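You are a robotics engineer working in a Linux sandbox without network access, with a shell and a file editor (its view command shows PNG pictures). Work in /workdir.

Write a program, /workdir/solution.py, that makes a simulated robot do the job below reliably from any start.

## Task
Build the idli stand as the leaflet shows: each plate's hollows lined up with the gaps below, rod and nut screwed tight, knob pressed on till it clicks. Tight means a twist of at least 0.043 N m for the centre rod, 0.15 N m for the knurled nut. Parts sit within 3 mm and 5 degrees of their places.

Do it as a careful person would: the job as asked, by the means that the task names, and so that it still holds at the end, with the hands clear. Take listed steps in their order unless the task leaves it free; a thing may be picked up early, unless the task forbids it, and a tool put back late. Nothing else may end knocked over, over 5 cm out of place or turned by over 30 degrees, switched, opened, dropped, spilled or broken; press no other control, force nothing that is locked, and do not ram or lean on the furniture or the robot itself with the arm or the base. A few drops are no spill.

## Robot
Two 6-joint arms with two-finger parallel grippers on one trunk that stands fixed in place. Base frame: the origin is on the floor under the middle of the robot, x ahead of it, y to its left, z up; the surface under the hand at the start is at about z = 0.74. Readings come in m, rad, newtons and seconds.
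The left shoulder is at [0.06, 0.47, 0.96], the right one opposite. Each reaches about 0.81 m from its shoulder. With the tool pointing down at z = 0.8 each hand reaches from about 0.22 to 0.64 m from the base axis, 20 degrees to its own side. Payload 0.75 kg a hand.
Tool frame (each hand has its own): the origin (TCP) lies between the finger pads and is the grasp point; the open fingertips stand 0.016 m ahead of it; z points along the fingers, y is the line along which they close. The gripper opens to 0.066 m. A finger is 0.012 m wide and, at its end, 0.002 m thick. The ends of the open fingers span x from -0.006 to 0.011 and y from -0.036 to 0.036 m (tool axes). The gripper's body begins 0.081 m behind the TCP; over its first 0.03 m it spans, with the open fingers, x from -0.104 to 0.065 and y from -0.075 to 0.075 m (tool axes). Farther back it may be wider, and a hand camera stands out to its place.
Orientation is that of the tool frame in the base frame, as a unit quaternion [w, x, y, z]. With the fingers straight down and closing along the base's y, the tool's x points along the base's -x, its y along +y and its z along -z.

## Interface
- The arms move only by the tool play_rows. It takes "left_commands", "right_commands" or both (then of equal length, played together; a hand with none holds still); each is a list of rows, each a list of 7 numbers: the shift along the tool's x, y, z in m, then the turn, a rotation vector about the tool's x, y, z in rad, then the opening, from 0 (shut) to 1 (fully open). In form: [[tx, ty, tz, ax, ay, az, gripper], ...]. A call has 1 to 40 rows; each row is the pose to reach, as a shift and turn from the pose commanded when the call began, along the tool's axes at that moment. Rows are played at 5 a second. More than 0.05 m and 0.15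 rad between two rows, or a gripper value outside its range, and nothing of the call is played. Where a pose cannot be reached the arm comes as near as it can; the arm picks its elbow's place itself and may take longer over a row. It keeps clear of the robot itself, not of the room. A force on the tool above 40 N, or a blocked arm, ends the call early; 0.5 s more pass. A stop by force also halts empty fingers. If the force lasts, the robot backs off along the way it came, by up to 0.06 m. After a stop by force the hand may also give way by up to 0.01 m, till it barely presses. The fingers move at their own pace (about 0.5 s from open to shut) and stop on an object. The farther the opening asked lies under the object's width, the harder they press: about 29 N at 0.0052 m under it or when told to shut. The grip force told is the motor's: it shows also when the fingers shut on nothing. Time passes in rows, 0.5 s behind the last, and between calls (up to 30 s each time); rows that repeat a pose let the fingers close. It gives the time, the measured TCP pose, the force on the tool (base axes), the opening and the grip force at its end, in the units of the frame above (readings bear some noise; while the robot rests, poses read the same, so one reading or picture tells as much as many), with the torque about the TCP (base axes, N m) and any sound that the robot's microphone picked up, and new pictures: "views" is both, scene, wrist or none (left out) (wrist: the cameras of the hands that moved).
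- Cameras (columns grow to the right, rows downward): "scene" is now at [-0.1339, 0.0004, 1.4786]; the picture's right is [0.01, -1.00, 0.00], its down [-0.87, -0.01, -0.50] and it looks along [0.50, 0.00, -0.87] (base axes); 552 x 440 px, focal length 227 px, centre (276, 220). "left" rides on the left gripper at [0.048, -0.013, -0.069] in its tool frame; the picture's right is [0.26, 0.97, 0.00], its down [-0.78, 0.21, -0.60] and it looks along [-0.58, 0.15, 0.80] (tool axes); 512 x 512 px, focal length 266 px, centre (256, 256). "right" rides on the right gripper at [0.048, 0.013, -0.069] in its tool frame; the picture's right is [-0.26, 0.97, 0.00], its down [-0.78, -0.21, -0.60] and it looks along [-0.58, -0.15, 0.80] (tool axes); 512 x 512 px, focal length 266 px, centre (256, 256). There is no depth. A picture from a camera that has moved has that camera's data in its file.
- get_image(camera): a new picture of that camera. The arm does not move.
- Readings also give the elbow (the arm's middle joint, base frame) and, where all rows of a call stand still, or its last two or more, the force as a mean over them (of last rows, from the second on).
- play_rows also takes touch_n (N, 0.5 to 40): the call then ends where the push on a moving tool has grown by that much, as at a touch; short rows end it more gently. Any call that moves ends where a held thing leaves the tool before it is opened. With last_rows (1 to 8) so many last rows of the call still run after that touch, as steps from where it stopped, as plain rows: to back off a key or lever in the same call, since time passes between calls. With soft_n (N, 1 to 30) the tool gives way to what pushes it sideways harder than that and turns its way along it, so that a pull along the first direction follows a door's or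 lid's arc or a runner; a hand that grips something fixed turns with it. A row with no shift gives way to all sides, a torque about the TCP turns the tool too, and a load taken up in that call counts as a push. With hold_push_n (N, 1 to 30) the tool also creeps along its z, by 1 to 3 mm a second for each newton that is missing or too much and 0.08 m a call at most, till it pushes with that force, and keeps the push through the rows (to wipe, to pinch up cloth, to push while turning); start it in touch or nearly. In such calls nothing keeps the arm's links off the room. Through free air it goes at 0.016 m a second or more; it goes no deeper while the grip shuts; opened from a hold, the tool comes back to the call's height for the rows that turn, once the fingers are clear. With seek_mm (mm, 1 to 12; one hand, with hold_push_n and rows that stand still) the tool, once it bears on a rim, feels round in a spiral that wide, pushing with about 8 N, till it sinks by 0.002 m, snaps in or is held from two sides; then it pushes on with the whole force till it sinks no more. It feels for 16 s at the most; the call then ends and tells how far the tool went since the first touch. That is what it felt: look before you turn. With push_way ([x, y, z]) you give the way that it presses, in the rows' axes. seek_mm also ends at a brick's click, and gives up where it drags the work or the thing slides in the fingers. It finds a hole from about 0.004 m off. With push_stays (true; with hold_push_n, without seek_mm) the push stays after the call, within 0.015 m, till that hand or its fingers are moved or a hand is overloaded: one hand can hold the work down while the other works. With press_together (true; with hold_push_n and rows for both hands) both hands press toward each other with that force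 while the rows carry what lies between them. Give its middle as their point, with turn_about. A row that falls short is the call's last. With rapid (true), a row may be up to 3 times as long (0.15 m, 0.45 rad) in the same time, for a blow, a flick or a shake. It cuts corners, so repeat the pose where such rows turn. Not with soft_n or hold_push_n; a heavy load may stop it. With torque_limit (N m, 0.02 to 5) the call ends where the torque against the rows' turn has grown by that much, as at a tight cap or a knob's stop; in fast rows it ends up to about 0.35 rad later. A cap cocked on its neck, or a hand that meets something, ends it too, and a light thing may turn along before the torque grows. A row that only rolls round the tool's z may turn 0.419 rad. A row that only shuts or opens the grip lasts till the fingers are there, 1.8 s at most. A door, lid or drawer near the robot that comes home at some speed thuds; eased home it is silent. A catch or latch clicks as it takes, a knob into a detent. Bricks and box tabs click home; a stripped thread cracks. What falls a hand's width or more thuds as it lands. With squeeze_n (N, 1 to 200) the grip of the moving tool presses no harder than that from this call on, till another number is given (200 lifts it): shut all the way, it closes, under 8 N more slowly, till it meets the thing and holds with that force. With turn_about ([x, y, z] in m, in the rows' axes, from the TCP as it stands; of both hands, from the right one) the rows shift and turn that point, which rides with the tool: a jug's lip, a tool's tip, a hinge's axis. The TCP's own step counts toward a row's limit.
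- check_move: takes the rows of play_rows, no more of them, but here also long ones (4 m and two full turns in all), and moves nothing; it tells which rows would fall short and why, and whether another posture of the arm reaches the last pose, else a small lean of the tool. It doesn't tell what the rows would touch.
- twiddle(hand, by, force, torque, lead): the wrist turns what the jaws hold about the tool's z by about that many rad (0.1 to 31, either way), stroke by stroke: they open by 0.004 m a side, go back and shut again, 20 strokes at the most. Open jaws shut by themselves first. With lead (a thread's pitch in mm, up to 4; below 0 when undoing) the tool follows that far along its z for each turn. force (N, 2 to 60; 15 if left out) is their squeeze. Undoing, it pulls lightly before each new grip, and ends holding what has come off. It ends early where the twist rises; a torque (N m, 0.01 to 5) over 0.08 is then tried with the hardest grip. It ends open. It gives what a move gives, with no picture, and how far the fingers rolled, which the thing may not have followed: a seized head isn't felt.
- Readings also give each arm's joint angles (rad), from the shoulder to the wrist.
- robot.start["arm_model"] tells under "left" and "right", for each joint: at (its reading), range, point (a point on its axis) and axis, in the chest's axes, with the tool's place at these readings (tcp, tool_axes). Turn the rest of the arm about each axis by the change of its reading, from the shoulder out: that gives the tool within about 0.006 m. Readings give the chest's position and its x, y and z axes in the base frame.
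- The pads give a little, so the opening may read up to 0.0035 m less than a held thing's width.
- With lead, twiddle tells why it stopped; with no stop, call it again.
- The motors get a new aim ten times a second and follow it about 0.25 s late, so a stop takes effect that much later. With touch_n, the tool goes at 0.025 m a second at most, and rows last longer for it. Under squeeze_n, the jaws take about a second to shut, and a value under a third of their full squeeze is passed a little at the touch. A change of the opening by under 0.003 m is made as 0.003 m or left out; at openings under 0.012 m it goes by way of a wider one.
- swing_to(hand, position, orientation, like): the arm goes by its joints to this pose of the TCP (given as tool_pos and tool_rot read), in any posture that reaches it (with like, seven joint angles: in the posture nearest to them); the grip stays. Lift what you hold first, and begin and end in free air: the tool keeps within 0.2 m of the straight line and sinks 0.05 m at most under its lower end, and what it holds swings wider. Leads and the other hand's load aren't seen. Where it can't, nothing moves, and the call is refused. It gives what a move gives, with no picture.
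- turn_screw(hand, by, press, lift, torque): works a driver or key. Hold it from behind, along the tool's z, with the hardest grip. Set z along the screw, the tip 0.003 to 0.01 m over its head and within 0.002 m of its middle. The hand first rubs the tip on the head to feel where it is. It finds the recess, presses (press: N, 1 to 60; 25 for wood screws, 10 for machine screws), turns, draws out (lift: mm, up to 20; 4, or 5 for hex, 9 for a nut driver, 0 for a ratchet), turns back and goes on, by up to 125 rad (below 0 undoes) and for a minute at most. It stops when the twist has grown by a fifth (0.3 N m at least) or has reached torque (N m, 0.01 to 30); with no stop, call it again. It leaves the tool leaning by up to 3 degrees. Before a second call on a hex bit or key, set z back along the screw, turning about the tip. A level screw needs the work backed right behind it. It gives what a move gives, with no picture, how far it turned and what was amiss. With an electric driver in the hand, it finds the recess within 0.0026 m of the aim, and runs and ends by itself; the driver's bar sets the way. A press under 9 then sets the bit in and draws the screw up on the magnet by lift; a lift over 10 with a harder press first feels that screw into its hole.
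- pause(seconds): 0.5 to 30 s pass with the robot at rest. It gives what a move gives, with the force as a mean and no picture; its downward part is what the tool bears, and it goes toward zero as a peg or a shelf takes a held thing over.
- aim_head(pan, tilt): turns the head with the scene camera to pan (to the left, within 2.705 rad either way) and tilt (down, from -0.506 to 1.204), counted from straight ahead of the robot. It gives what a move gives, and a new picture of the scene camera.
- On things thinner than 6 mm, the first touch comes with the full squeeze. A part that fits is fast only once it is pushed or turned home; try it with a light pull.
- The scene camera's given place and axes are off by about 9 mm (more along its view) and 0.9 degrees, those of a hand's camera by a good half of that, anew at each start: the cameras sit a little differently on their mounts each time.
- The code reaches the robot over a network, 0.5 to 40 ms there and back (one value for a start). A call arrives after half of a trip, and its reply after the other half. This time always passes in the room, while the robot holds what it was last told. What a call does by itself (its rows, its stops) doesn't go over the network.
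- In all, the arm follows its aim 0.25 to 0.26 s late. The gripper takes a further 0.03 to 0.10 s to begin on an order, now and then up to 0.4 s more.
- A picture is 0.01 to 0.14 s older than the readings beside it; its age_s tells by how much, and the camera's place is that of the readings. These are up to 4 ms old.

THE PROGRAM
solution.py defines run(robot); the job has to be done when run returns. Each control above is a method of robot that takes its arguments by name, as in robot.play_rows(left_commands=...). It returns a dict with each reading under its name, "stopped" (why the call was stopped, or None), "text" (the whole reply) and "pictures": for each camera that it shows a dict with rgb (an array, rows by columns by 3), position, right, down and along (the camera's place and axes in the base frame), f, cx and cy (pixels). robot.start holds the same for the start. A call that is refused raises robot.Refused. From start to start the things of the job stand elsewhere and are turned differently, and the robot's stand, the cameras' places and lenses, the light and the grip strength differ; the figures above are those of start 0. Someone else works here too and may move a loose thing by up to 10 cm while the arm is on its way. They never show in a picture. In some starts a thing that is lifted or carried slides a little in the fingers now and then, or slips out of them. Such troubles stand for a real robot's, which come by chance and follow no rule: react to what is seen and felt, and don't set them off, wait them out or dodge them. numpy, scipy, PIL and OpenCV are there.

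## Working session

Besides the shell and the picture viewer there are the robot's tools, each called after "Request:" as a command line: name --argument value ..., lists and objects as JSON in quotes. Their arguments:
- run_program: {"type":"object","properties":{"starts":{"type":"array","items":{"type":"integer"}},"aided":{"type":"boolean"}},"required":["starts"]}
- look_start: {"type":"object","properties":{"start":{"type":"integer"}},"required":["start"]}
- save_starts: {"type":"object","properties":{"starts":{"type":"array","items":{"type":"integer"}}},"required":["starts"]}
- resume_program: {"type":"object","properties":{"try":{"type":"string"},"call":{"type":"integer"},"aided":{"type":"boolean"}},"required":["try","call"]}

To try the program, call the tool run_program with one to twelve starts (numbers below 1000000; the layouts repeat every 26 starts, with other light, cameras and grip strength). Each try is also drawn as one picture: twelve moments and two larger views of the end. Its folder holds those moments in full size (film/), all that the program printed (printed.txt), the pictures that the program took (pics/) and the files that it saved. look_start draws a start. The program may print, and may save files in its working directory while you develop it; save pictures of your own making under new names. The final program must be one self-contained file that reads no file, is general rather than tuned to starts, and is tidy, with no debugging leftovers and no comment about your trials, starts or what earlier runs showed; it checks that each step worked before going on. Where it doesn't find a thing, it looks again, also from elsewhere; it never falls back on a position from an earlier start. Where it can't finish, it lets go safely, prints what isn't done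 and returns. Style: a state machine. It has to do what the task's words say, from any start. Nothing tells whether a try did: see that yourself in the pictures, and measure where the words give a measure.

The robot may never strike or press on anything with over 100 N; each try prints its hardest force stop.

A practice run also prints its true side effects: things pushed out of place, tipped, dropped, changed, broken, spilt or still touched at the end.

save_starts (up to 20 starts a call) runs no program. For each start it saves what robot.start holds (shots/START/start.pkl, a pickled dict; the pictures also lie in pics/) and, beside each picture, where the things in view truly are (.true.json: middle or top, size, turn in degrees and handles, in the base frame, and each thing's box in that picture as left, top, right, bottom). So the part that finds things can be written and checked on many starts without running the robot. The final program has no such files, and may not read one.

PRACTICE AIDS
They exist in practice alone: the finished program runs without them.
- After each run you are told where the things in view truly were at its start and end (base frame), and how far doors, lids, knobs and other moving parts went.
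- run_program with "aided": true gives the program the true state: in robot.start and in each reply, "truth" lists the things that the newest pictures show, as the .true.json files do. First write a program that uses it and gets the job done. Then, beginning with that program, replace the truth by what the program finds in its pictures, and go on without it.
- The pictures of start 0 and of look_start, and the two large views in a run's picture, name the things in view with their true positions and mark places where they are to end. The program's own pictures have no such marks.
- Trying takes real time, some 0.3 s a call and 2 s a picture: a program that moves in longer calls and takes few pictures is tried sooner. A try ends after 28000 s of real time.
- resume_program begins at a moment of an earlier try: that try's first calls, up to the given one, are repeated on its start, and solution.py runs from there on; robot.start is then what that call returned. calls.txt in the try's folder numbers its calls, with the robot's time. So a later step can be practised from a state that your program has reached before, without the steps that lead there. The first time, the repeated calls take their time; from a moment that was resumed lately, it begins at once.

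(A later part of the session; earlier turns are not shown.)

```bash
cd /workdir && cat src/30_calib.py src/35_parts.py src/37_fit.py
```

```text
# ------------------------------------------------------------- calibration

TABLE_Z, BOARD_Z = 0.740, 0.752
FELT_HALF = np.array([0.1655, 0.4255])
FELT_COLOUR = np.array([50.0, 76.0, 57.0])
PARKED = np.array([-0.15, -0.6, 2.0, 0.0, 1.5, 0.0])
SURVEY = np.array([[-0.57, 0.21, 1.34, 0.73, 1.83, 0.60], [0.37, 0.50, 0.75, 0.53, 1.93, 0.50],
                   [0.83, 0.23, 1.24, -0.06, 1.26, 2.20], [0.67, -0.07, 1.80, 0.50, 1.59, 1.00],
                   [0.82, 0.22, 1.35, -0.60, 1.18, -1.00], [0.55, 0.47, 0.95, -0.69, 1.91, -1.67],
                   [0.03, 0.23, 1.24, -0.03, 1.19, -2.20], [0.27, 0.36, 1.11, -0.61, 1.65, -0.92]])


def greenness(rgb):
    return (rgb[..., 1] - rgb[..., 0]) / (rgb[..., 1] + rgb[..., 0] + 10)


def colour_gains(views, board):
    """Factors that give the felt its true colour in the pictures of one camera."""
    grid = np.mgrid[-0.8:0.81:0.05, -0.9:0.91:0.025].reshape(2, -1).T * FELT_HALF
    points = at_height(board, BOARD_Z) + grid @ rot_z(board[2]).T[:2]
    colours = np.vstack([sample(view.rgb, view.project(points))[view.shows(points)] for view in views]).astype(float)
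    colours = colours[colours.sum(1) > 0.5 * np.median(colours.sum(1))]
    green = greenness(colours)
    return FELT_COLOUR / np.median(colours[green > np.median(green)], axis=0)


def felt_edges(rgb):
    """Pixels where the green felt ends on wood."""
    smooth = cv2.GaussianBlur(rgb, (0, 0), 0.8)
    green = greenness(smooth)
    mask = cv2.morphologyEx((green > 0.02).astype(np.uint8), cv2.MORPH_OPEN, np.ones((3, 3), np.uint8))
    outlines = [c[:, 0] for c in cv2.findContours(mask, cv2.RETR_EXTERNAL, cv2.CHAIN_APPROX_NONE)[0] if len(c) > 60]
    if not outlines:
        return np.zeros((0, 2))
    pixels = np.concatenate(outlines)[::4] + 0.5
    soft = cv2.GaussianBlur(green, (0, 0), 1.5)
    normals = -unit(sample(np.dstack(np.gradient(soft)[::-1]), pixels))
    across = pixels[:, None] + normals[:, None] * np.arange(-4, 5)[:, None]
    shade = sample(green, across)
    good = ((shade[:, 0] > 0.06) & (shade[:, -1] < -0.06) & (sample(smooth.sum(2), across).min(1) > 70)
            & (pixels.min(1) > 6) & np.all(pixels < np.array(rgb.shape[1::-1]) - 6, axis=1))
    offsets, _ = rising_edges(smooth[..., 0] - smooth[..., 1], pixels, normals, 2.5)
    return (pixels + normals * offsets[:, None])[good]


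def felt_misses(view, pixels, board):
    """How far, in pixels, each point lies from the nearest of the felt's four edges."""
    rays, axes, middle = view.rays(pixels), rot_z(board[2]).T, at_height(board, BOARD_Z)
    planes = np.array([np.cross(middle + sign * FELT_HALF[k] * axes[k] - view.pos, axes[1 - k])
                       for k in (0, 1) for sign in (-1, 1)])
    misses = rays @ planes.T * view.f / flat(planes @ view.axes.T)
    return misses[np.arange(len(rays)), np.abs(misses).argmin(1)]


def find_board(view):
    """The board's rough place (x, y, turn) in the scene picture; None if it doesn't show."""
    smooth = cv2.GaussianBlur(view.rgb.astype(np.float32), (0, 0), 0.8)
    mask = (greenness(smooth) > 0.08) & (smooth[..., 1] > 1.08 * smooth[..., 2])
    points = view.at_level(np.argwhere(ndimage.binary_opening(mask))[:, ::-1] + 0.5, BOARD_Z)
    points = points[(np.abs(points[:, 0] - 0.5) < 0.35) & (np.abs(points[:, 1]) < 0.7)]
    if len(points) < 500:
        return None
    return np.r_[np.percentile(points[:, :2], [1, 99], axis=0).mean(0), 0.0]


FINGER_TIP = np.array([[-1.7, 33, 16], [9.3, 35, 16]]) * MM    # two corners of an open finger
FINGER_BACK = np.array([[-0.39, 0.115, -1], [0.2, 0.46, -1]])  # the ways its edges run from them


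def hand_view(view):
    """The same camera, placed in the tool frame."""
    local = copy.copy(view)
    local.pos, local.axes = view.arm.camera_in_tool()
    local.up = view.arm.pose_at(view.q)[1].T @ UP
    return local


def finger_mask(view, gap=FULL_OPENING):
    """The pixels that the fingers cover."""
    mask = np.zeros(view.rgb.shape[:2], np.uint8)
    for side in (-1, 1):
        corners = (np.vstack([FINGER_TIP, FINGER_TIP + FINGER_BACK * 0.092]) - [0, (FULL_OPENING - gap) / 2, 0]) * [1, side, 1]
        cv2.fillConvexPoly(mask, cv2.convexHull(hand_view(view).project(corners).astype(np.int32)), 1)
    return ndimage.binary_dilation(mask, iterations=5)


def finger_outline(views):
    """Points on the open fingers' edges, where these pictures show them, and the edges' normals."""
    steps = [(np.array([1, 0, 0]), t) for t in (2, 3.5, 5, 6.5)] + [(FINGER_BACK[0], t) for t in (6, 12, 18, 24)]
    points, ahead = (np.array([(FINGER_TIP[0] + way * (t + more) * MM) * [1, side, 1]
                               for side in (-1, 1) for way, t in steps]) for more in (0, 1))
    view = hand_view(views[0])
    pixels = view.project(points)
    normals = unit(view.project(ahead) - pixels)[:, ::-1] * [1, -1]
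    inner = view.project(points * [0, 1, 0] + [0.004, 0, 0.006])
    normals *= np.sign(((pixels - inner) * normals).sum(1))[:, None]
    mean = np.mean([v.rgb.sum(2) for v in views], axis=0).astype(np.float32)
    offsets, _ = rising_edges(cv2.GaussianBlur(mean, (0, 0), 1), pixels, normals, 14)
    return points, pixels + normals * offsets[:, None], normals


def calibrate(views, board):
    """Fit joint offsets, shoulders, camera mounts and the board's place to the felt's edges and the fingers.

    Returns the board's place and the usual miss in pixels.
    """
    own = {view.arm: [v for v in views if v.arm is view.arm] for view in views}
    for arm in own:
        arm.gains = colour_gains(own[arm], board)
    edges = [felt_edges(view.colours()) for view in views]
    per_arm = [0.04] * 6 + [0.003] * 3 + [0.008, 0.008, 1e-6] + [0.008] * 3 + [0.01] * 3
    spread = np.array(per_arm * len(own) + [0.03, 0.03, 0.02])
    fingers = {}

    def misses(x):
        for arm, errors in zip(own, (x * spread)[:-3].reshape(-1, 3, 6)):
            arm.offsets, arm.base_error, arm.mount_error = errors
        result = [x]
        for view, pixels in zip(views, edges):
            view.pos, view.axes = view.arm.camera_at(view.q)
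            result.append(felt_misses(view, pixels, board + (x * spread)[-3:]))
        for arm, (points, pixels, normals) in fingers.items():
            result.append(((hand_view(own[arm][0]).project(points) - pixels) * normals).sum(1))
        return np.concatenate(result)

    x = np.zeros(len(spread))
    for scale in (10, 3, None, 3, 0.7):
        if scale is None:
            fingers.update({arm: finger_outline(own[arm]) for arm in own})
        else:
            x = least_squares(misses, x, loss="cauchy", f_scale=scale, max_nfev=10).x
            miss = misses(x)
    for arm in own:
        arm.note(arm.reply)
    for view in views:
        view.hidden = finger_mask(view)
    return board + (x * spread)[-3:], float(np.median(np.abs(miss)))


# ------------------------------------------------------------------- parts

def ring(count):
    """Level unit vectors, evenly spread."""
    angles = (np.arange(count) + 0.5) * 2 * np.pi / count
    return np.c_[np.cos(angles), np.sin(angles), np.zeros(count)]


def edge_rows(points, first, second, length, crease=True, hole=False):
    """Edge points, each with the normals of the two faces that meet there and the length it stands for."""
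    rows = np.zeros((len(points), 12))
    rows[:, :3], rows[:, 3:6], rows[:, 6:9], rows[:, 9:] = points * MM, first, second, (length, crease, hole)
    return rows


def turned_edges(profile, sides=True):
    """The edges of a turned part; its profile (radius, z in mm) runs from the hole's top round to its bottom."""
    profile = np.array(profile, float)
    normals = unit(np.diff(profile, axis=0)[:, ::-1] * [-1, 1])
    normals = np.vstack([[-1, 0], normals, [-1, 0]])
    rows = []
    for k, (r, z) in enumerate(profile):
        face, other = (normals[k], normals[k + 1]) if k else (normals[1], normals[0])
        last = k == len(profile) - 1
        if r > 0 and (k == 0 or last or face[0] * other[1] - face[1] * other[0] < 0):
            out = ring(int(8 * np.sqrt(r)))
            rows.append(edge_rows(out * r + UP * z, out * face[0] + UP * face[1], out * other[0] + UP * other[1],
                                  2 * np.pi * r / len(out), hole=k == 0 or last))
        if sides and not last and other[0] > 0.9 and k:
            out, half = ring(20), rot_z(np.pi / 20)
            for t in (0.2, 0.5, 0.8):
                r1, z1 = profile[k] + t * (profile[k + 1] - profile[k])
                rows.append(edge_rows(out * r1 * 1.005 + UP * z1, out @ half, out @ half.T,
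                                      (z - profile[k + 1, 1]) / 3, crease=False))
    return np.vstack(rows)


def thrice(rows):
    """The same edges at every third of a turn."""
    return np.vstack([np.c_[(rows[:, :9].reshape(-1, 3) @ rot_z(a).T).reshape(-1, 9), rows[:, 9:]]
                      for a in np.arange(3) * 120 * DEG])


def rim_edges(radius, z, count, hole=False, length=None):
    """The rim of a face that looks up."""
    out = ring(count)
    return edge_rows(out * radius + UP * z, UP, -out if hole else out, length or 2 * np.pi * radius / count, hole=hole)


def plate_edges():
    """The rim, the hub, the hollows and the steam holes between them."""
    holes = np.vstack([[0, 0, 0], ring(6) * 8]) + [-52, 0, -4.7]
    dots = [edge_rows(centre + ring(4) * 1.4, UP, -ring(4), 2.5, hole=True) for centre in holes]
    hollow = edge_rows(ring(26) * 26.5 + [40.5, 0, -4.5], UP, unit(UP - 0.02 * ring(26)), 6.4)
    return np.vstack([rim_edges(4.2, 5.6, 12, hole=True), rim_edges(11, 5.6, 20),
                      rim_edges(74, -3.4, 54, length=3.5), thrice(np.vstack(dots + [hollow]))])


def foot_edges():
    """The top edges of the hub and the legs."""
    leg = [edge_rows(np.array([[x, side * 10, -7.3] for x in range(20, 67, 5)]), UP, [0, side, 0], 5.0) for side in (-1, 1)]
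    leg.append(edge_rows(np.array([[68, y, -7.3] for y in (-7.5, -2.5, 2.5, 7.5)]), UP, [1, 0, 0], 5.0))
    return np.vstack([rim_edges(3.9, 6, 12, hole=True), rim_edges(12.2, 6, 24), thrice(np.vstack(leg))])


def rod_edges():
    """The shaft and the collar."""
    shaft = [turned_edges([(0, z), (4, z), (4, z - 38), (0, z - 38)]) for z in (22, -16, -54, -92)]
    return np.vstack([rows[rows[:, 10] == 0] for rows in shaft] + [turned_edges([(0, -130), (9.5, -130), (9.5, -142), (0, -142)])])


@dataclass(frozen=True, eq=False)
class Kind:
    """A sort of part. Its origin is the middle of the cylinder that the fingers hold."""
    name: str
    finish: str              # steel, brass, black or wood
    edges: np.ndarray
    radius: float            # of that cylinder
    below: float             # from the origin down to the face that seats on the stand
    above: float             # from the origin up to the top
    rest: float              # height of the origin over what the part stands on
    extent: float            # radius of the whole part
    period: float = 0.0      # turn after which it looks the same; 0 if round
    two_ways: bool = False   # fits either way up


FOOT = Kind("foot", "steel", foot_edges(), 12 * MM, 22 * MM, 6 * MM, 22 * MM, 70 * MM, 120 * DEG)
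PLATE = Kind("plate", "steel", plate_edges(), 11 * MM, 7 * MM, 6 * MM, 18 * MM, 73 * MM, 120 * DEG)
ROD = Kind("rod", "steel", rod_edges(), 4 * MM, 150 * MM, 35 * MM, 150 * MM, 10 * MM)
SOCKET = Kind("socket", "wood", turned_edges([(9.7, 9), (18.1, 9), (18.1, -9), (0, -9)]),
              18 * MM, 9 * MM, 9 * MM, 9 * MM, 18 * MM)
SLEEVE = Kind("sleeve", "brass", turned_edges([(4.2, 7.4), (7.9, 7.4), (7.9, -7.4), (4.2, -7.4)]),
              8 * MM, 7.5 * MM, 7.5 * MM, 7.5 * MM, 8 * MM, two_ways=True)
WASHER = Kind("washer", "steel", turned_edges([(4.5, 1), (11, 1), (11, -1), (4.5, -1)], False),
              11 * MM, 1 * MM, 1 * MM, 1 * MM, 11 * MM, two_ways=True)
NUT = Kind("nut", "steel", turned_edges([(4, 4.7), (14, 4.7), (14, -4), (8, -4), (8, -7.5), (4, -7.5)], False),
           14 * MM, 7.5 * MM, 4.5 * MM, 7.5 * MM, 14 * MM)
KNOB = Kind("knob", "black", turned_edges([(0, 7), (12, 7), (15, 4), (15, -4.5), (8.6, -6.5), (8.6, -20.5), (3, -20.5)]),
            15 * MM, 20.5 * MM, 6.5 * MM, 20.5 * MM, 15 * MM)


class Part:
    """One thing and its pose; the frame's z is its axis, its x points to a leg or a hollow."""

    def __init__(self, kind, pos, rot=None):
        self.kind, self.pos, self.rot = kind, np.array(pos, float), np.eye(3) if rot is None else rot
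        self.score = self.match = 0.0        # how well it showed when last seen: in mm of edge, and out of 1

    @property
    def axis(self):
        return self.rot[:, 2]

    @property
    def yaw(self):
        return bearing(self.rot[:, 0])

    def spheres(self):
        """Spheres (x, y, z, radius) that fill the part, in its own frame."""
        if self.kind is PLATE:
            sheet = np.vstack([ring(24) * 0.063, ring(14) * 0.044, ring(8) * 0.024]) - 0.008 * UP
            return np.vstack([np.c_[sheet, [0.012] * 46], [0, 0, -0.004, 0.012]])
        if self.kind is FOOT:
            legs = [[*(r * heading(a)[:2]), -0.015, 0.012] for r in (0.022, 0.035, 0.048, 0.06) for a in np.arange(3) * 120 * DEG]
            return np.array(legs + [[0, 0, -0.005, 0.013]])
        if self.kind is ROD:
            return np.array([[0, 0, z, 0.007] for z in np.linspace(-0.143, 0.03, 13)])
        return np.array([[0, 0, 0, self.kind.radius + 2 * MM]])

    def columns(self):
        """Upright cylinders (x, y, radius, top) that cover the part."""
        if self.kind is ROD and self.axis[2] > 0.9:
            return np.array([[*self.pos[:2], 0.006, self.pos[2] + ROD.above]])
        spheres = self.spheres()
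        centres = self.pos + spheres[:, :3] @ self.rot.T
        rise = 0.3 if self.kind in (PLATE, FOOT) else 1.0
        tops = centres[:, 2] + spheres[:, 3] * np.r_[[rise] * (len(spheres) - 1), 0.9]
        return np.c_[centres[:, :2], spheres[:, 3], tops]


LEAFLET_TOP, PEG_TOP = 1.03, 0.764


class World:
    """The board and what lies about on it."""

    def __init__(self, board):
        self.board = board
        self.loose = []                      # parts that lie about
        self.built = []                      # parts of the stand, from the foot up
        self.posts = np.zeros((0, 4))        # the leaflet, the pegs and the rod's socket, as columns
        self.front = 0.0                     # x of the table's front edge

    def inside(self, points):
        """How far these points lie within the board's edge."""
        local = (points[..., :2] - self.board[:2]) @ rot_z(self.board[2])[:2, :2]
        return (FELT_HALF + 4 * MM - np.abs(local)).min(-1)

    def floor(self, points):
        return np.where(self.inside(points) > 0, BOARD_Z, TABLE_Z)

    def resting(self, kind, place, rot):
        """Such a part at this place, let down till it touches the board or the table."""
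        if kind.period:
            return Part(kind, at_height(place, self.floor(place) + kind.rest), rot)
        points = kind.edges[:, :3] @ rot.T + at_height(place, 0)
        return Part(kind, at_height(place, (self.floor(points) - points[:, 2]).max()), rot)

    def columns(self, ignore=()):
        return np.vstack([self.posts] + [p.columns() for p in self.loose + self.built if p not in ignore])

    def room(self, spheres, columns):
        """The least distance of these spheres from the table and the columns."""
        centres, radii = spheres[:, :3], spheres[:, 3]
        board = np.hypot(np.minimum(self.inside(centres), 0), np.maximum(centres[:, 2] - BOARD_Z, 0))
        floor = np.minimum(board, centres[:, 2] - TABLE_Z)
        aside = np.maximum(flat(centres[:, None, :2] - columns[:, :2]) - columns[:, 2], 0)
        things = np.hypot(aside, np.maximum(centres[:, 2:] - columns[:, 3], 0)).min(1, initial=1.0)
        return float((np.minimum(floor, things) - radii).min())


# ---------------------------------------------------- fitting parts to views

RANDOM = np.random.default_rng(0)
LEAST_MATCH = 0.1                            # a part that matches less is not there


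def ramp(value, zero, one):
    return np.clip((value - zero) / (one - zero), 0, 1)


def layers(view, finish):
    """Three maps of a picture: how much it looks like this finish, its brightness, and where it is unhidden."""
    if finish not in view.maps:
        colours = cv2.GaussianBlur(view.colours(), (0, 0), 0.7) / FELT_COLOUR[1]
        red, green, blue = np.moveaxis(colours, 2, 0)
        most = colours.max(2)
        grey = ramp((most - colours.min(2)) / (most + 0.1), 0.27, 0.12)
        likeness = {"steel": lambda: np.maximum(grey * ramp(most, 0.55, 1.0), view.rgb.min(2) > 240),
                    "black": lambda: np.maximum(grey * ramp(most, 2.0, 1.4), ramp(most, 0.55, 0.35)),
                    "brass": lambda: ramp((blue + 0.05) / (green + 0.05), 0.66, 0.52),
                    "wood": lambda: ramp((red - green) / (red + green + 0.1), -0.08, 0.08)
                    * ramp((blue + 0.05) / (green + 0.05), 0.5, 0.62) * (1 - grey)}[finish]()
        clear = np.zeros(most.shape)
        clear[2:-2, 2:-2] = ~view.hidden[2:-2, 2:-2]
        view.maps[finish] = np.dstack([likeness, colours.mean(2), clear]).astype(np.float32)
    return view.maps[finish]


def outline(kind, view, positions, rots):
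    """A part's edges in a picture, for many poses: pixels, normals, visible lengths and steps in likeness.

    Bare steel shows its own colour only where it mirrors what is above it.
    """
    edges = kind.edges
    points, first, second = edges[:, :3], edges[:, 3:6], edges[:, 6:9]
    crease, hole = edges[:, 10] > 0, edges[:, 11] > 0
    eye = np.einsum("pji,pj->pi", rots, view.pos - positions)
    sight = unit(eye[:, None] - points)
    facing = [(sight * normal).sum(2) for normal in (first, second)]
    seen = [facing[0] > 0.03, (facing[1] > 0.03) & ~hole]
    shows = np.where(crease, seen[0] | seen[1], seen[0] ^ seen[1])
    if kind in (NUT, KNOB):
        reach = -points[:, 2] / np.where(np.abs(sight[..., 2]) > 1e-6, sight[..., 2], 1e-6)
        shows &= (reach < 0) | (flat(points + sight * reach[..., None]) > kind.radius - 0.5 * MM)
    if kind.finish == "steel":
        up = view.up @ rots
        rise = np.einsum("pni,pi->pn", sight, up)
        seen = [s * ramp(2 * f * (up @ n.T) - rise, -0.1, 0.2) for s, f, n in zip(seen, facing, (first, second))]
    across = np.cross(unit(np.cross(first, second)), sight)
    to_camera = view.axes @ rots
    local = (points - eye[:, None]) @ to_camera.transpose(0, 2, 1)
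    level = local[..., :2] / np.maximum(local[..., 2:], 1e-3)
    turned = across @ to_camera.transpose(0, 2, 1)
    normals = unit(turned[..., :2] - level * turned[..., 2:])
    lengths = shows * edges[:, 9] * np.linalg.norm(across, axis=2)
    return view.centre + view.f * level, normals, lengths, seen[0] * 1.0 - seen[1]


def scores(kind, views, positions, rots, reach):
    """For many poses, the length of edge that the pictures bear out, and the most that they could."""
    gained, possible = np.zeros(len(positions)), np.zeros(len(positions))
    for view in views:
        pixels, normals, lengths, steps = outline(kind, view, positions, rots)
        gap = normals * max(1.2, reach * view.f / np.linalg.norm(positions[0] - view.pos))
        inner, outer = (sample(layers(view, kind.finish), pixels + sign * gap) for sign in (-1, 1))
        lengths = lengths * inner[..., 2] * outer[..., 2]
        contrast = np.abs(inner[..., 1] - outer[..., 1]) / (inner[..., 1] + outer[..., 1] + 0.2)
        worth = steps * (inner[..., 0] - outer[..., 0]) - 0.25 * np.abs(steps) + 0.6 * contrast / (contrast + 0.1) - 0.2
        gained += (lengths * worth).sum(1)
        possible += (lengths * (0.75 * np.abs(steps) + 0.3)).sum(1)
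    return gained, possible


def moved(positions, rots, changes):
    """Poses after shifts, tips about the base's x and y, and turns about their own axes."""
    tips, turns = (Rotation.from_rotvec(changes[:, 3:] * which).as_matrix() for which in ([1, 1, 0], [0, 0, 1]))
    return positions + changes[:, :3], tips @ rots @ turns


def search(guesses, views, spread, count=400):
    """The best pose within about this spread of one of the guesses."""
    kind, spread = guesses[0].kind, np.asarray(spread, float)
    positions, rots = np.array([g.pos for g in guesses]), np.array([g.rot for g in guesses])
    picks = np.arange(count) % len(guesses)
    changes = RANDOM.uniform(-1, 1, (count, 6)) * spread * (np.arange(count) >= len(guesses))[:, None]
    step = np.minimum(spread / 2, [2.5 * MM] * 3 + [0.2, 0.2, 0.06])
    for reach, keep in zip(np.array([2.2, 1.8, 1.5, 1.2, 1.0, 0.8, 0.6, 0.5]) * MM, (24, 16, 12, 10, 8, 6, 4, 1)):
        positions, rots = moved(positions[picks], rots[picks], changes)
        best = np.argsort(-scores(kind, views, positions, rots, reach)[0])[:keep]
        picks = np.tile(best, 120 // keep)
        changes = RANDOM.normal(size=(len(picks), 6)) * step * (reach / (2.2 * MM)) ** 1.3
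        changes[:keep] = 0
    return rated(Part(kind, positions[best[0]], rots[best[0]]), views)


def rated(part, views):
    gained, possible = scores(part.kind, views, part.pos[None], part.rot[None], 0.6 * MM)
    part.score, part.match = gained[0], gained[0] / max(possible[0], 40.0)
    return part


def polish(part, views, doubt, prior=None):
    """Fit the part's edges to a fraction of a pixel; doubt says how far it may leave the prior pose."""
    kind, prior, doubt = part.kind, prior or part, np.maximum(doubt, 1e-6)
    tip = np.cross(prior.axis, part.axis)
    change = np.r_[part.pos - prior.pos, tip[:2], vector_of((rot_of(tip) @ prior.rot).T @ part.rot)[2]]
    change = change * (doubt > 1e-6)
    nudges = np.vstack([np.zeros(6), np.eye(6) * 1e-5])
    for reach in (2.0, 1.5, 1.0):
        rows, misses, weights = [], [], []
        for view in views:
            pixels, normals, lengths, steps = outline(kind, view, *moved(prior.pos, prior.rot, change + nudges))
            image = layers(view, kind.finish)
            inner, outer = (sample(image, pixels[0] + sign * 2 * normals[0]) for sign in (-1, 1))
            way = normals[0] * np.where(outer[:, 1] > inner[:, 1], 1, -1)[:, None]
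            offsets, slopes = rising_edges(image[..., 1].copy(), pixels[0], way, reach)
            strength = np.clip(slopes / (inner[:, 1] + outer[:, 1] + 0.2) / 0.05, 0, 1)
            rows.append(((pixels[1:] - pixels[0]) * way).sum(2).T / 1e-5)
            misses.append(offsets)
            weights.append(np.minimum(lengths[0], 1) * inner[:, 2] * outer[:, 2] * strength ** 2
                           * (0.3 + 0.7 * np.abs(steps[0])))
        rows, misses, weights, step = np.vstack(rows), np.concatenate(misses), np.concatenate(weights), np.zeros(6)
        for _ in range(4):
            weighted = rows.T * weights / (1 + ((misses - rows @ step) / (0.4 * reach)) ** 2)
            step = np.linalg.solve(weighted @ rows + np.diag(doubt ** -2), weighted @ misses - change / doubt ** 2)
        change = change + step
    positions, rots = moved(prior.pos, prior.rot, change[None])
    return rated(Part(kind, positions[0], rots[0]), views)
```

```bash
cd /workdir && cat src/38_find.py src/40_route.py src/45_plan.py
```

```text
# ------------------------------------------------------------ finding parts

CELL = 2 * MM
LYING = [rot_z(a) @ rot_y(tilt) for tilt in np.arange(30, 151, 30) * DEG for a in np.arange(12) * 30 * DEG]
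UPSIDE_DOWN = rot_y(np.pi)
TURNS = [rot_z(a) for a in np.arange(0, 120, 5) * DEG]
GREY = (WASHER, NUT, KNOB)                   # these take a close look to tell apart


class Map:
    """The table from above, put together from pictures."""
    CORNER = np.array([-0.23, -0.54])

    def __init__(self, world, views):
        self.world, self.layers, self.axes = world, {}, rot_z(world.board[2])[:2, :2]
        level = (np.moveaxis(np.mgrid[:280, :540], 0, 2) * CELL + self.CORNER) @ self.axes.T + world.board[:2]
        self.points = np.dstack([level, world.floor(level) + 12 * MM]).astype(np.float32)
        self.sources = [(view, view.project(self.points).astype(np.float32),
                         (view.pos[2] - BOARD_Z) / ((view.pos - self.points) ** 2).sum(2)) for view in views]

    def likeness(self, finish):
        if finish not in self.layers:
            total, weights = 0.0, 1e-3
            for view, pixels, weight in self.sources:
                seen = sample(layers(view, finish), pixels)
                total, weights = total + weight * seen[..., 2] * seen[..., 0], weights + weight * seen[..., 2]
            self.layers[finish] = (total / weights).astype(np.float32)
        return self.layers[finish]

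    def uncovered(self, columns, margin=3 * MM):
        free = np.ones(self.points.shape[:2], np.uint8)
        cells = ((columns[:, :2] - self.world.board[:2]) @ self.axes - self.CORNER) / CELL
        for (row, column), radius in zip(cells, (columns[:, 2] + margin) / CELL):
            cv2.circle(free, (round(column), round(row)), round(radius), 0, -1)
        return free > 0

    def spots(self, likeness, within, circles, count, least, turns=(0.0,)):
        """Up to count places, each with a turn, where this footprint of circles stands out."""
        grid = np.moveaxis(np.mgrid[-42:43, -42:43], 0, 2) * CELL
        ratings = []
        for turn in turns:
            centres = circles[:, :2] @ rot_z(turn - self.world.board[2])[:2, :2].T
            distance = (flat(grid[:, :, None] - centres) - circles[:, 2]).min(2)
            inside, around = distance < -2 * MM, np.abs(distance - 5 * MM) < 2.5 * MM
            ratings.append(cv2.filter2D(likeness.astype(np.float32), -1, inside / inside.sum() - around / around.sum()))
        rating, found = np.max(ratings, axis=0) * within, []
        while len(found) < count and rating.max() > least:
            cell = np.unravel_index(rating.argmax(), rating.shape)
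            found.append((self.points[cell].astype(float), turns[np.argmax([r[cell] for r in ratings])]))
            rating[flat(self.points - self.points[cell]) < 1.3 * (flat(circles) + circles[:, 2]).max() + 3 * MM] = 0
        return found

    def sightings(self, kind, count):
        """What looks like a part of this kind and is not a known thing."""
        world, ahead = self.world, self.points[..., 0]
        likeness = np.maximum(self.likeness("steel"), self.likeness("black")) if kind in GREY else self.likeness(kind.finish)
        likeness = likeness * self.uncovered(world.columns(), 4 * MM) * (ahead > world.front - 0.02 * (kind is SLEEVE))
        within = world.inside(self.points) > 0.02 if kind is SOCKET else ahead < world.board[0] + 0.24
        circles = np.array([[0, 0, kind.extent + 2 * MM]]) if kind is not FOOT else Part(kind, UP).columns()
        turns = np.arange(0, 120, 8) * DEG if kind is FOOT else (0.0,)
        found = self.spots(likeness, within, circles, count, 0.3 if kind.period else 0.15, turns)
        return [world.resting(kind, place, rot_z(turn)) for place, turn in found]

    def table_front(self):
        """The x at which the wood begins."""
        wooden = np.median(self.likeness("wood"), axis=1) > 0.5
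        return self.points[wooden.argmax(), :, 0].mean() + 2 * MM

    def leaflet(self):
        """Columns along the front of the tall, pale thing behind the board."""
        pale = (self.likeness("steel") > 0.5) & self.uncovered(self.world.columns(), 8 * MM)
        pale = ndimage.binary_opening(pale & (self.points[..., 0] > self.world.board[0] + FELT_HALF[0]), np.ones((12, 20)))
        fronts = [self.points[strip.argmax(), 8 * k] for k, strip in enumerate(pale.T[::8]) if strip.any()]
        return np.array([[x + 0.02, y, 0.02, LEAFLET_TOP] for x, y, _ in fronts]).reshape(-1, 4)

    def pegs(self):
        """Columns for the small wooden pegs on the felt."""
        free = (self.world.inside(self.points) > 15 * MM) & self.uncovered(self.world.columns(), 7 * MM)
        found = self.spots(self.likeness("wood"), free, np.array([[0, 0, 5 * MM]]), 12, 0.13)
        return np.array([[x, y, 4 * MM, PEG_TOP] for (x, y, _), _ in found]).reshape(-1, 4)


def hide(view, parts, margin=7 * MM):
    """Mark the pixels that these parts cover as hidden."""
    mask = view.hidden.astype(np.uint8)
    for part in parts:
        spheres = part.spheres()
        centres = part.pos + spheres[:, :3] @ part.rot.T
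        depths = (centres - view.pos) @ view.axes[2]
        for pixel, depth, radius in zip(view.project(centres), depths, spheres[:, 3] + margin):
            if depth > 0.03:
                cv2.circle(mask, pixel.round().astype(int).tolist(), int(1.3 * view.f * radius / depth) + 2, 1, -1)
    view.hidden, view.maps = mask > 0, {}


def locate(world, kind, place, views, within=6 * MM):
    """The pose, among all that such a part can lie in about this place, that best explains the views."""
    upright = world.resting(kind, place, np.eye(3))
    if kind.period:
        level = search([Part(kind, upright.pos, rot) for rot in TURNS], views, [within, within, 0, 0, 0, 0.05], 1500)
        tipped = search([level], views, [0.004, 0.004, 0.008, 0.22, 0.22, 0.2], 1500)
    else:
        guesses = [upright] + [Part(kind, at_height(place, PEG_TOP - 1 * MM))] * (kind is WASHER)
        level = search(guesses, views, [within, within, 0, 0, 0, 0], 300)
        guesses = guesses if kind in (WASHER, SOCKET) else [world.resting(kind, place, rot) for rot in LYING + [UPSIDE_DOWN] * 4]
        tipped = search(guesses, views, [within, within, 0.003, 0.25, 0.25, 0], 4000)
    turn = 0.1 * (kind.period > 0)
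    level = polish(level, views, [0.003, 0.003, 0.4 * MM, 0, 0, turn])
    tipped = polish(tipped, views, [0.003, 0.003, 0.002, 0.1, 0.1, turn])
    return tipped if tipped.score > 1.1 * level.score + 3 else level


# ------------------------------------------------------------------ routes

VIEW_RAY = unit(np.array([0.0, -0.45, 1.0]))  # where in the picture the fingers hide least


def arm_spheres(arm, q, opening, load=None):
    """Spheres that fill the fingers, from their tips, the hand, what it holds and the forearm."""
    (elbow, wrist, pos), rot = arm.links_at(q)
    fingers = [[x, sign * (opening / 2 + y), z, r] for x, y, z, r in FINGER_BODY for sign in (-1, 1)]
    local = np.vstack([fingers, arm.body] + ([] if load is None else [load]))
    forearm = [[*(wrist + (elbow - wrist) * t), 0.045] for t in np.linspace(0, 1, 7)]
    return np.vstack([np.c_[pos + local[:, :3] @ rot.T, local[:, 3]], forearm])


def raised(arm, q, z):
    """The same posture with the tool lifted to z, drawn in as far as reach demands."""
    pos, rot = arm.pose_at(q)
    inward = unit(at_height(SHOULDER[arm.side] - pos, 0))
    for back in np.arange(0, 0.2, 0.015):
        lifted = arm.joints_for(at_height(pos, max(z, pos[2])) + inward * back, rot)
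        if lifted is not None and np.abs(lifted - q)[3:].max() < 1.5:
            return lifted
    lifted = q.copy()
    lifted[1] -= max(z - pos[2], 0) / flat(pos - SHOULDER[arm.side])
    return lifted


def route(arm, world, goal, load=None):
    """Rows that take the arm to these joints clear of everything; None if there are none."""
    columns = world.columns()

    def room(q):
        if not arm.clears_platform(q) and q is not arm.aim:
            return -1.0
        return world.room(arm_spheres(arm, q, max(arm.opening, arm.gap), load), columns)

    def leg(start, end):
        if np.abs(end - start).max() < 1e-3:
            return []
        return arm.line_path(start, *arm.pose_at(end), step=0.028) or arm.joint_path(start, end)

    def way_out(q, z):
        """From q up to the height z: straight, or else after drawing the fingers back."""
        pos, rot = arm.pose_at(q)
        least = min(room(q) - 3 * MM, 0.012)
        for back in (0, 0.03, 0.06):
            drawn = arm.joints_for(pos - back * rot[:, 2], rot) if back else q
            if drawn is not None:
                rows = leg(q, drawn) + leg(drawn, raised(arm, drawn, z))
                if all(room(row) > least for row in rows):
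                    return [q] + rows
        return None

    for z in (0.0, 0.85, 0.9, 0.96, 1.02, 1.08, 1.14, 1.2):
        rise, sink = way_out(arm.aim, z), way_out(goal, z)
        if rise and sink:
            across = arm.joint_path(rise[-1], sink[-1])
            wanted = 0.025 if z or len(across) > 3 else min(room(arm.aim) - 3 * MM, room(goal) - 3 * MM, 0.025)
            if all(room(q) > wanted for q in across[:-1]):
                return rise[1:] + across + sink[-2::-1]
    return None


def travel(arm, world, goal, load=None):
    if arm.drift > 12:
        arm.sync()
    path = route(arm, world, goal, load)
    if path is None:
        raise Trouble("no clear way for the %s arm" % arm.side)
    arm.trim[:] = 0
    arm.follow(path)
    arm.learn()


def viewpoints(arm, world, target, distance, lowest=35 * DEG):
    """Clear postures that look at the target, each with the direction of its view."""
    place, axes = arm.camera_in_tool()
    outward, columns, found = bearing(target - SHOULDER[arm.side]), world.columns(), []
    for yaw in outward + np.arange(-1.5, 1.51, 0.25):
        for tilt in (-0.15, 0.05, 0.25, 0.45, 0.65):
            rot = tool_rot(yaw, tilt)
            ray = rot @ (VIEW_RAY @ axes)
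            q = arm.joints_for(target - ray * distance - rot @ place, rot)
            if (q is not None and -ray[2] > np.sin(lowest)
                    and world.room(arm_spheres(arm, q, FULL_OPENING), columns) > 0.02):
                found.append((q, ray))
    return found


# ----------------------------------------------------------------- grasping

ORDER = [FOOT, ROD] + [PLATE, SLEEVE] * 5 + [WASHER, NUT, KNOB]
ROD_TOP = 0.205                              # over the board, with the rod screwed home
COLLAR_TOP = 0.038
TIP_LENGTH = 12 * MM                         # of the rod's plain tip, above its thread
THREAD_RUN = 7.5 * MM                        # from where a thread catches till it is home
KNOB_DEPTH = 9 * MM                          # how far the knob slips over the tip before it has to be pressed
PITCHES = np.arange(-24, 25) * 0.13          # of the tool against a part's axis
AZIMUTHS = np.arange(36) * 10 * DEG
HOVER = 45 * MM


def carried(hold, pos, rot):
    """Where a part that is held like this lies at this pose of the tool."""
    return Part(hold.kind, pos + rot @ hold.pos, rot @ hold.rot)


def hold_of(part, pos, rot):
    """The part in the frame of a tool that closes on it: centred, and square to the pads."""
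    place, axes = rot.T @ (part.pos - pos), rot.T @ part.rot
    if part.kind.two_ways and axes[2, 2] > 0:
        axes = axes @ UPSIDE_DOWN
    square = rot_y(np.arctan2(axes[0, 2], axes[2, 2]))
    if part.kind.period:
        square = turn_onto(axes[:, 2], square[:, 2]) @ axes
    return Part(part.kind, place * [1, 0, 1], square)


def tool_for(hold, goal):
    """The pose of the tool that brings a held part to the goal."""
    rot = goal.rot @ hold.rot.T
    return goal.pos - rot @ hold.pos, rot


def opening_for(kind):
    return 2 * kind.radius + 15 * MM


def effort(arm, world, columns, pos, rot, rises, opening):
    """What it costs to work at this pose and to rise from it; infinite where the arm can't or would touch."""
    postures = []
    for rise in rises:
        q = arm.joints_for(pos + rise * UP, rot)
        if q is None or (postures and np.abs(q - postures[-1]).max() > 1.0):
            return np.inf
        postures.append(q)
    spheres = arm_spheres(arm, postures[0], opening)
    tips, body = world.room(spheres[:4], columns), world.room(spheres[4:], columns)
    if tips < 0 or body < 4 * MM:
        return np.inf
    _, _, elbow, twist, bend, roll = np.abs(postures).T
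    strain = (3 * np.maximum(0.8 - elbow, 0) + 4 * np.maximum(0.7 - bend, 0) + 0.3 * twist
              + 0.1 * roll + 2 * np.maximum(roll - 2.4, 0))
    return strain.max() + 0.5 * ramp(tips, 4 * MM, 0) + ramp(body, 15 * MM, 4 * MM) + 0.5 * (rot[2, 0] > 0.1)


@dataclass
class Plan:
    """How an arm takes a part, and the pose that it is to bring it to."""
    arm: Arm
    part: Part
    pos: np.ndarray
    rot: np.ndarray
    cost: float
    goal: Part = None
    goals: list = None                       # all the poses that would do
    rise: float = HOVER                      # the height that the part comes down from
    final: bool = True

    @property
    def hold(self):
        return hold_of(self.part, self.pos, self.rot)


def grasps(arm, world, part):
    """The clear ways for this arm to take the part, the easiest first."""
    kind, columns, found = part.kind, world.columns(ignore=[part]), []
    spot = part.pos + UP * (3.5 * MM if kind.period else 1.5 * MM)
    lean = part.rot.T @ UP
    rises = (0, HOVER + 15 * MM * (kind is ROD))
    for azimuth in AZIMUTHS + bearing(lean):
        if abs(heading(azimuth + np.pi / 2) @ lean) > 0.15:
            continue
        for pitch in PITCHES[(PITCHES > -0.1) & (PITCHES < 1)] if kind.period else PITCHES:
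            rot = part.rot @ tool_rot(azimuth, pitch)
            if rot[2, 2] < -0.45:
                pos = spot - rot @ GRIP
                cost = effort(arm, world, columns, pos, rot, rises, opening_for(kind))
                cost += 4 * max(abs(pitch - 0.1) - 0.2, 0) * (kind is ROD)    # to keep its collar in sight
                if cost < np.inf:
                    found.append(Plan(arm, part, pos, rot, cost))
    return sorted(found, key=lambda plan: plan.cost)


def turned(goal):
    """The poses of a part that all fill the same place."""
    turns = np.arange(3) * goal.kind.period if goal.kind.period else AZIMUTHS
    return [Part(goal.kind, goal.pos, rot_z(turn) @ goal.rot) for turn in turns]


def placing(arm, world, hold, goals, rise=HOVER, ignore=()):
    """Among these poses the one that the held part is brought down to most easily, and the cost."""
    columns, best = world.columns(ignore), (np.inf, None)
    for goal in goals:
        pos, rot = tool_for(hold, goal)
        cost = effort(arm, world, columns, pos, rot, np.linspace(0, rise, 2 + int(rise / 0.06)), opening_for(hold.kind))
        if cost < best[0]:
            best = cost, goal
    return best


def cheapest(world, options, goals, rise=HOVER):
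    """Among these grasps the one that makes for the easiest move to one of the goals; None if none does."""
    known, best = {}, None
    for plan in sorted(options, key=lambda plan: plan.cost):
        if best is not None and plan.cost > best.cost:
            break
        hold = plan.hold
        key = plan.arm, tuple(hold.rot.round(2).flat)
        if key not in known:
            known[key] = placing(plan.arm, world, hold, goals, rise, [plan.part])
        cost, goal = known[key]
        if goal is not None and (best is None or plan.cost + cost < best.cost):
            best = Plan(plan.arm, plan.part, plan.pos, plan.rot, plan.cost + cost, goal, goals, rise)
    return best


# ----------------------------------------------------------------- planning

def seat(built, kind):
    """The pose in which the next part first rests on the stand, and how far above it the rod ends."""
    foot = built[0]
    if kind is ROD:
        return Part(kind, at_height(foot.pos, BOARD_Z + FOOT.rest + FOOT.above + ROD.below)), 0.0
    top = BOARD_Z + ROD_TOP
    stack = BOARD_Z + COLLAR_TOP + sum(part.kind.below + part.kind.above for part in built[2:])
    bottom = {NUT: stack + THREAD_RUN, KNOB: top - KNOB_DEPTH}.get(kind, stack)
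    plates = sum(part.kind is PLATE for part in built)
    return Part(kind, at_height(foot.pos, bottom + kind.below), rot_z(foot.yaw + (plates + 1) * 60 * DEG)), top - bottom


def board_grid(world, step=0.01):
    grid = np.mgrid[-0.16:0.161:step, -0.42:0.421:step].reshape(2, -1).T
    return at_height(world.board, BOARD_Z) + grid @ rot_z(world.board[2]).T[:2]


def gaps(points, columns):
    """How far each point lies from the nearest of these columns."""
    return (flat(points[:, None, :2] - columns[:, :2]) - columns[:, 2]).min(1, initial=1.0)


def keep_off(kind):
    """How far from the stand's axis a loose part has to lie to be picked up later."""
    return PLATE.extent + kind.extent + (6 if kind.period else 20) * MM


def choose_site(arms, world):
    """Where to build: one arm must work there from straight above, and the other must reach it."""
    points = board_grid(world)
    reach = np.array([flat(points - SHOULDER[arm.side]) for arm in arms])
    near, far = reach.min(0), reach.max(0)
    cost = (200 * np.maximum(near - 0.535, 0) + 15 * np.maximum(near - 0.5, 0) + 60 * np.maximum(far - 0.72, 0)
            + 10 * np.maximum(far - 0.66, 0) + 0.7 * (reach.argmin(0) > 0))
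    for part in world.loose:
        lack = keep_off(part.kind) - flat(points - part.pos)
        if part.kind not in (FOOT, ROD):
            cost += (lack > 0) * {WASHER: 50, PLATE: 8}.get(part.kind, 1) + 0.4 * ramp(lack, -0.04, 0)
    fixed = np.vstack([world.posts] + [part.columns() for part in world.loose if part.kind in (ROD, WASHER)])
    for point in points[np.argsort(cost)[:300]]:
        feet = stances(world, FOOT, point, 0.0)[:12]
        room = [min(world.inside(legs).min() - 4 * MM, gaps(legs, fixed).min() - 8 * MM) - legs[0, 2]
                for legs in (foot.columns() for foot in feet)]
        if max(room) > 0 and gaps(point[None], fixed)[0] > 0.04:
            return feet[np.argmax(room)]
    raise Trouble("there is no room for the stand")


def in_the_way(arms, world, part, site):
    """Whether the part lies where the stand is to be, or where the stand will keep the hands from it."""
    distance = flat(part.pos - site.pos)
    if part.kind in (FOOT, ROD) or distance > 0.25:
        return False
    if world.built:
        return distance < keep_off(part.kind) - 5 * MM
    later = copy.copy(world)
    later.posts = np.vstack([world.posts, [*site.pos[:2], PLATE.extent, BOARD_Z + ROD_TOP - 0.04]])
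    later.loose = [other for other in world.loose if other.kind not in (FOOT, ROD)]
    return distance < keep_off(part.kind) or all(len(grasps(arm, later, part)) < 8 for arm in arms)


def spare_spots(arm, world, part, site):
    """Free places on the board for this part, the handiest for this arm first."""
    points = board_grid(world, 0.02)
    room = np.minimum(gaps(points, world.columns(ignore=[part])) - 10 * MM, world.inside(points) - 10 * MM) - part.kind.extent
    clear = flat(points - site.pos) - keep_off(part.kind) - 0.02
    cost = (np.abs(flat(points - SHOULDER[arm.side]) - 0.46) + 2 * np.maximum(0.05 - room, 0)
            + np.maximum(0.08 - clear, 0) + 0.2 * flat(points - part.pos))
    spots = []
    for k in np.argsort(cost):
        if min(room[k], clear[k]) > 0 and all(flat(points[k] - spot) > 0.05 for spot in spots) and len(spots) < 4:
            spots.append(points[k])
    return spots


def stances(world, kind, spot, tilt):
    """The poses in which such a part can rest on this spot, tipped over by tilt."""
    stance = world.resting(kind, spot, rot_y(tilt))
    return [Part(kind, stance.pos, rot_z(a) @ stance.rot) for a in AZIMUTHS]


def resting_tilts(kind):
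    """How far a part may be tipped over when it is put down, the best first."""
    return np.array([0] if kind.period else [94, -94] if kind is ROD else [0, 90, -90, 180]) * DEG


def put_aside(arms, world, part, site, useful=lambda world, part: True):
    """A plan that sets the part down elsewhere, as upright as it can, and such that it is useful there."""
    options = {arm: grasps(arm, world, part) for arm in arms}
    others = copy.copy(world)
    others.loose = [other for other in world.loose if other is not part]
    fallback = None
    for tilt in resting_tilts(part.kind):
        for arm in sorted(arms, key=lambda arm: flat(part.pos - SHOULDER[arm.side])):
            for spot in spare_spots(arm, world, part, site) if options[arm] else ():
                plan = cheapest(world, options[arm], stances(world, part.kind, spot, tilt))
                if plan is not None:
                    plan.final, fallback = False, fallback or plan
                    if useful(others, plan.goal):
                        return plan
    return fallback


def way_down(world, plan, hold, site):
    """A plan that puts the held part down on a free place, as upright as it can, or else where it came from."""
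    arm, part = plan.arm, plan.part
    choices = (stances(world, part.kind, spot, tilt) for tilt in resting_tilts(part.kind)
               for spot in spare_spots(arm, world, part, site))
    goals = next((goals for goals in choices if placing(arm, world, hold, goals)[1]), [part])
    return Plan(arm, part, plan.pos, plan.rot, 0.0, goals[0], goals, final=False)


def fetch_plan(arms, world, parts, goal, rise, site):
    """How to bring one of these parts to the goal, or first to a better place; None if there is no way."""
    def direct(world, parts):
        options = [plan for part in parts for arm in arms for plan in grasps(arm, world, part)]
        return cheapest(world, options, turned(goal), rise + HOVER)

    plan = direct(world, parts)
    for part in parts:
        plan = plan or put_aside(arms, world, part, site, lambda others, moved: direct(others, [moved]))
    return plan
```

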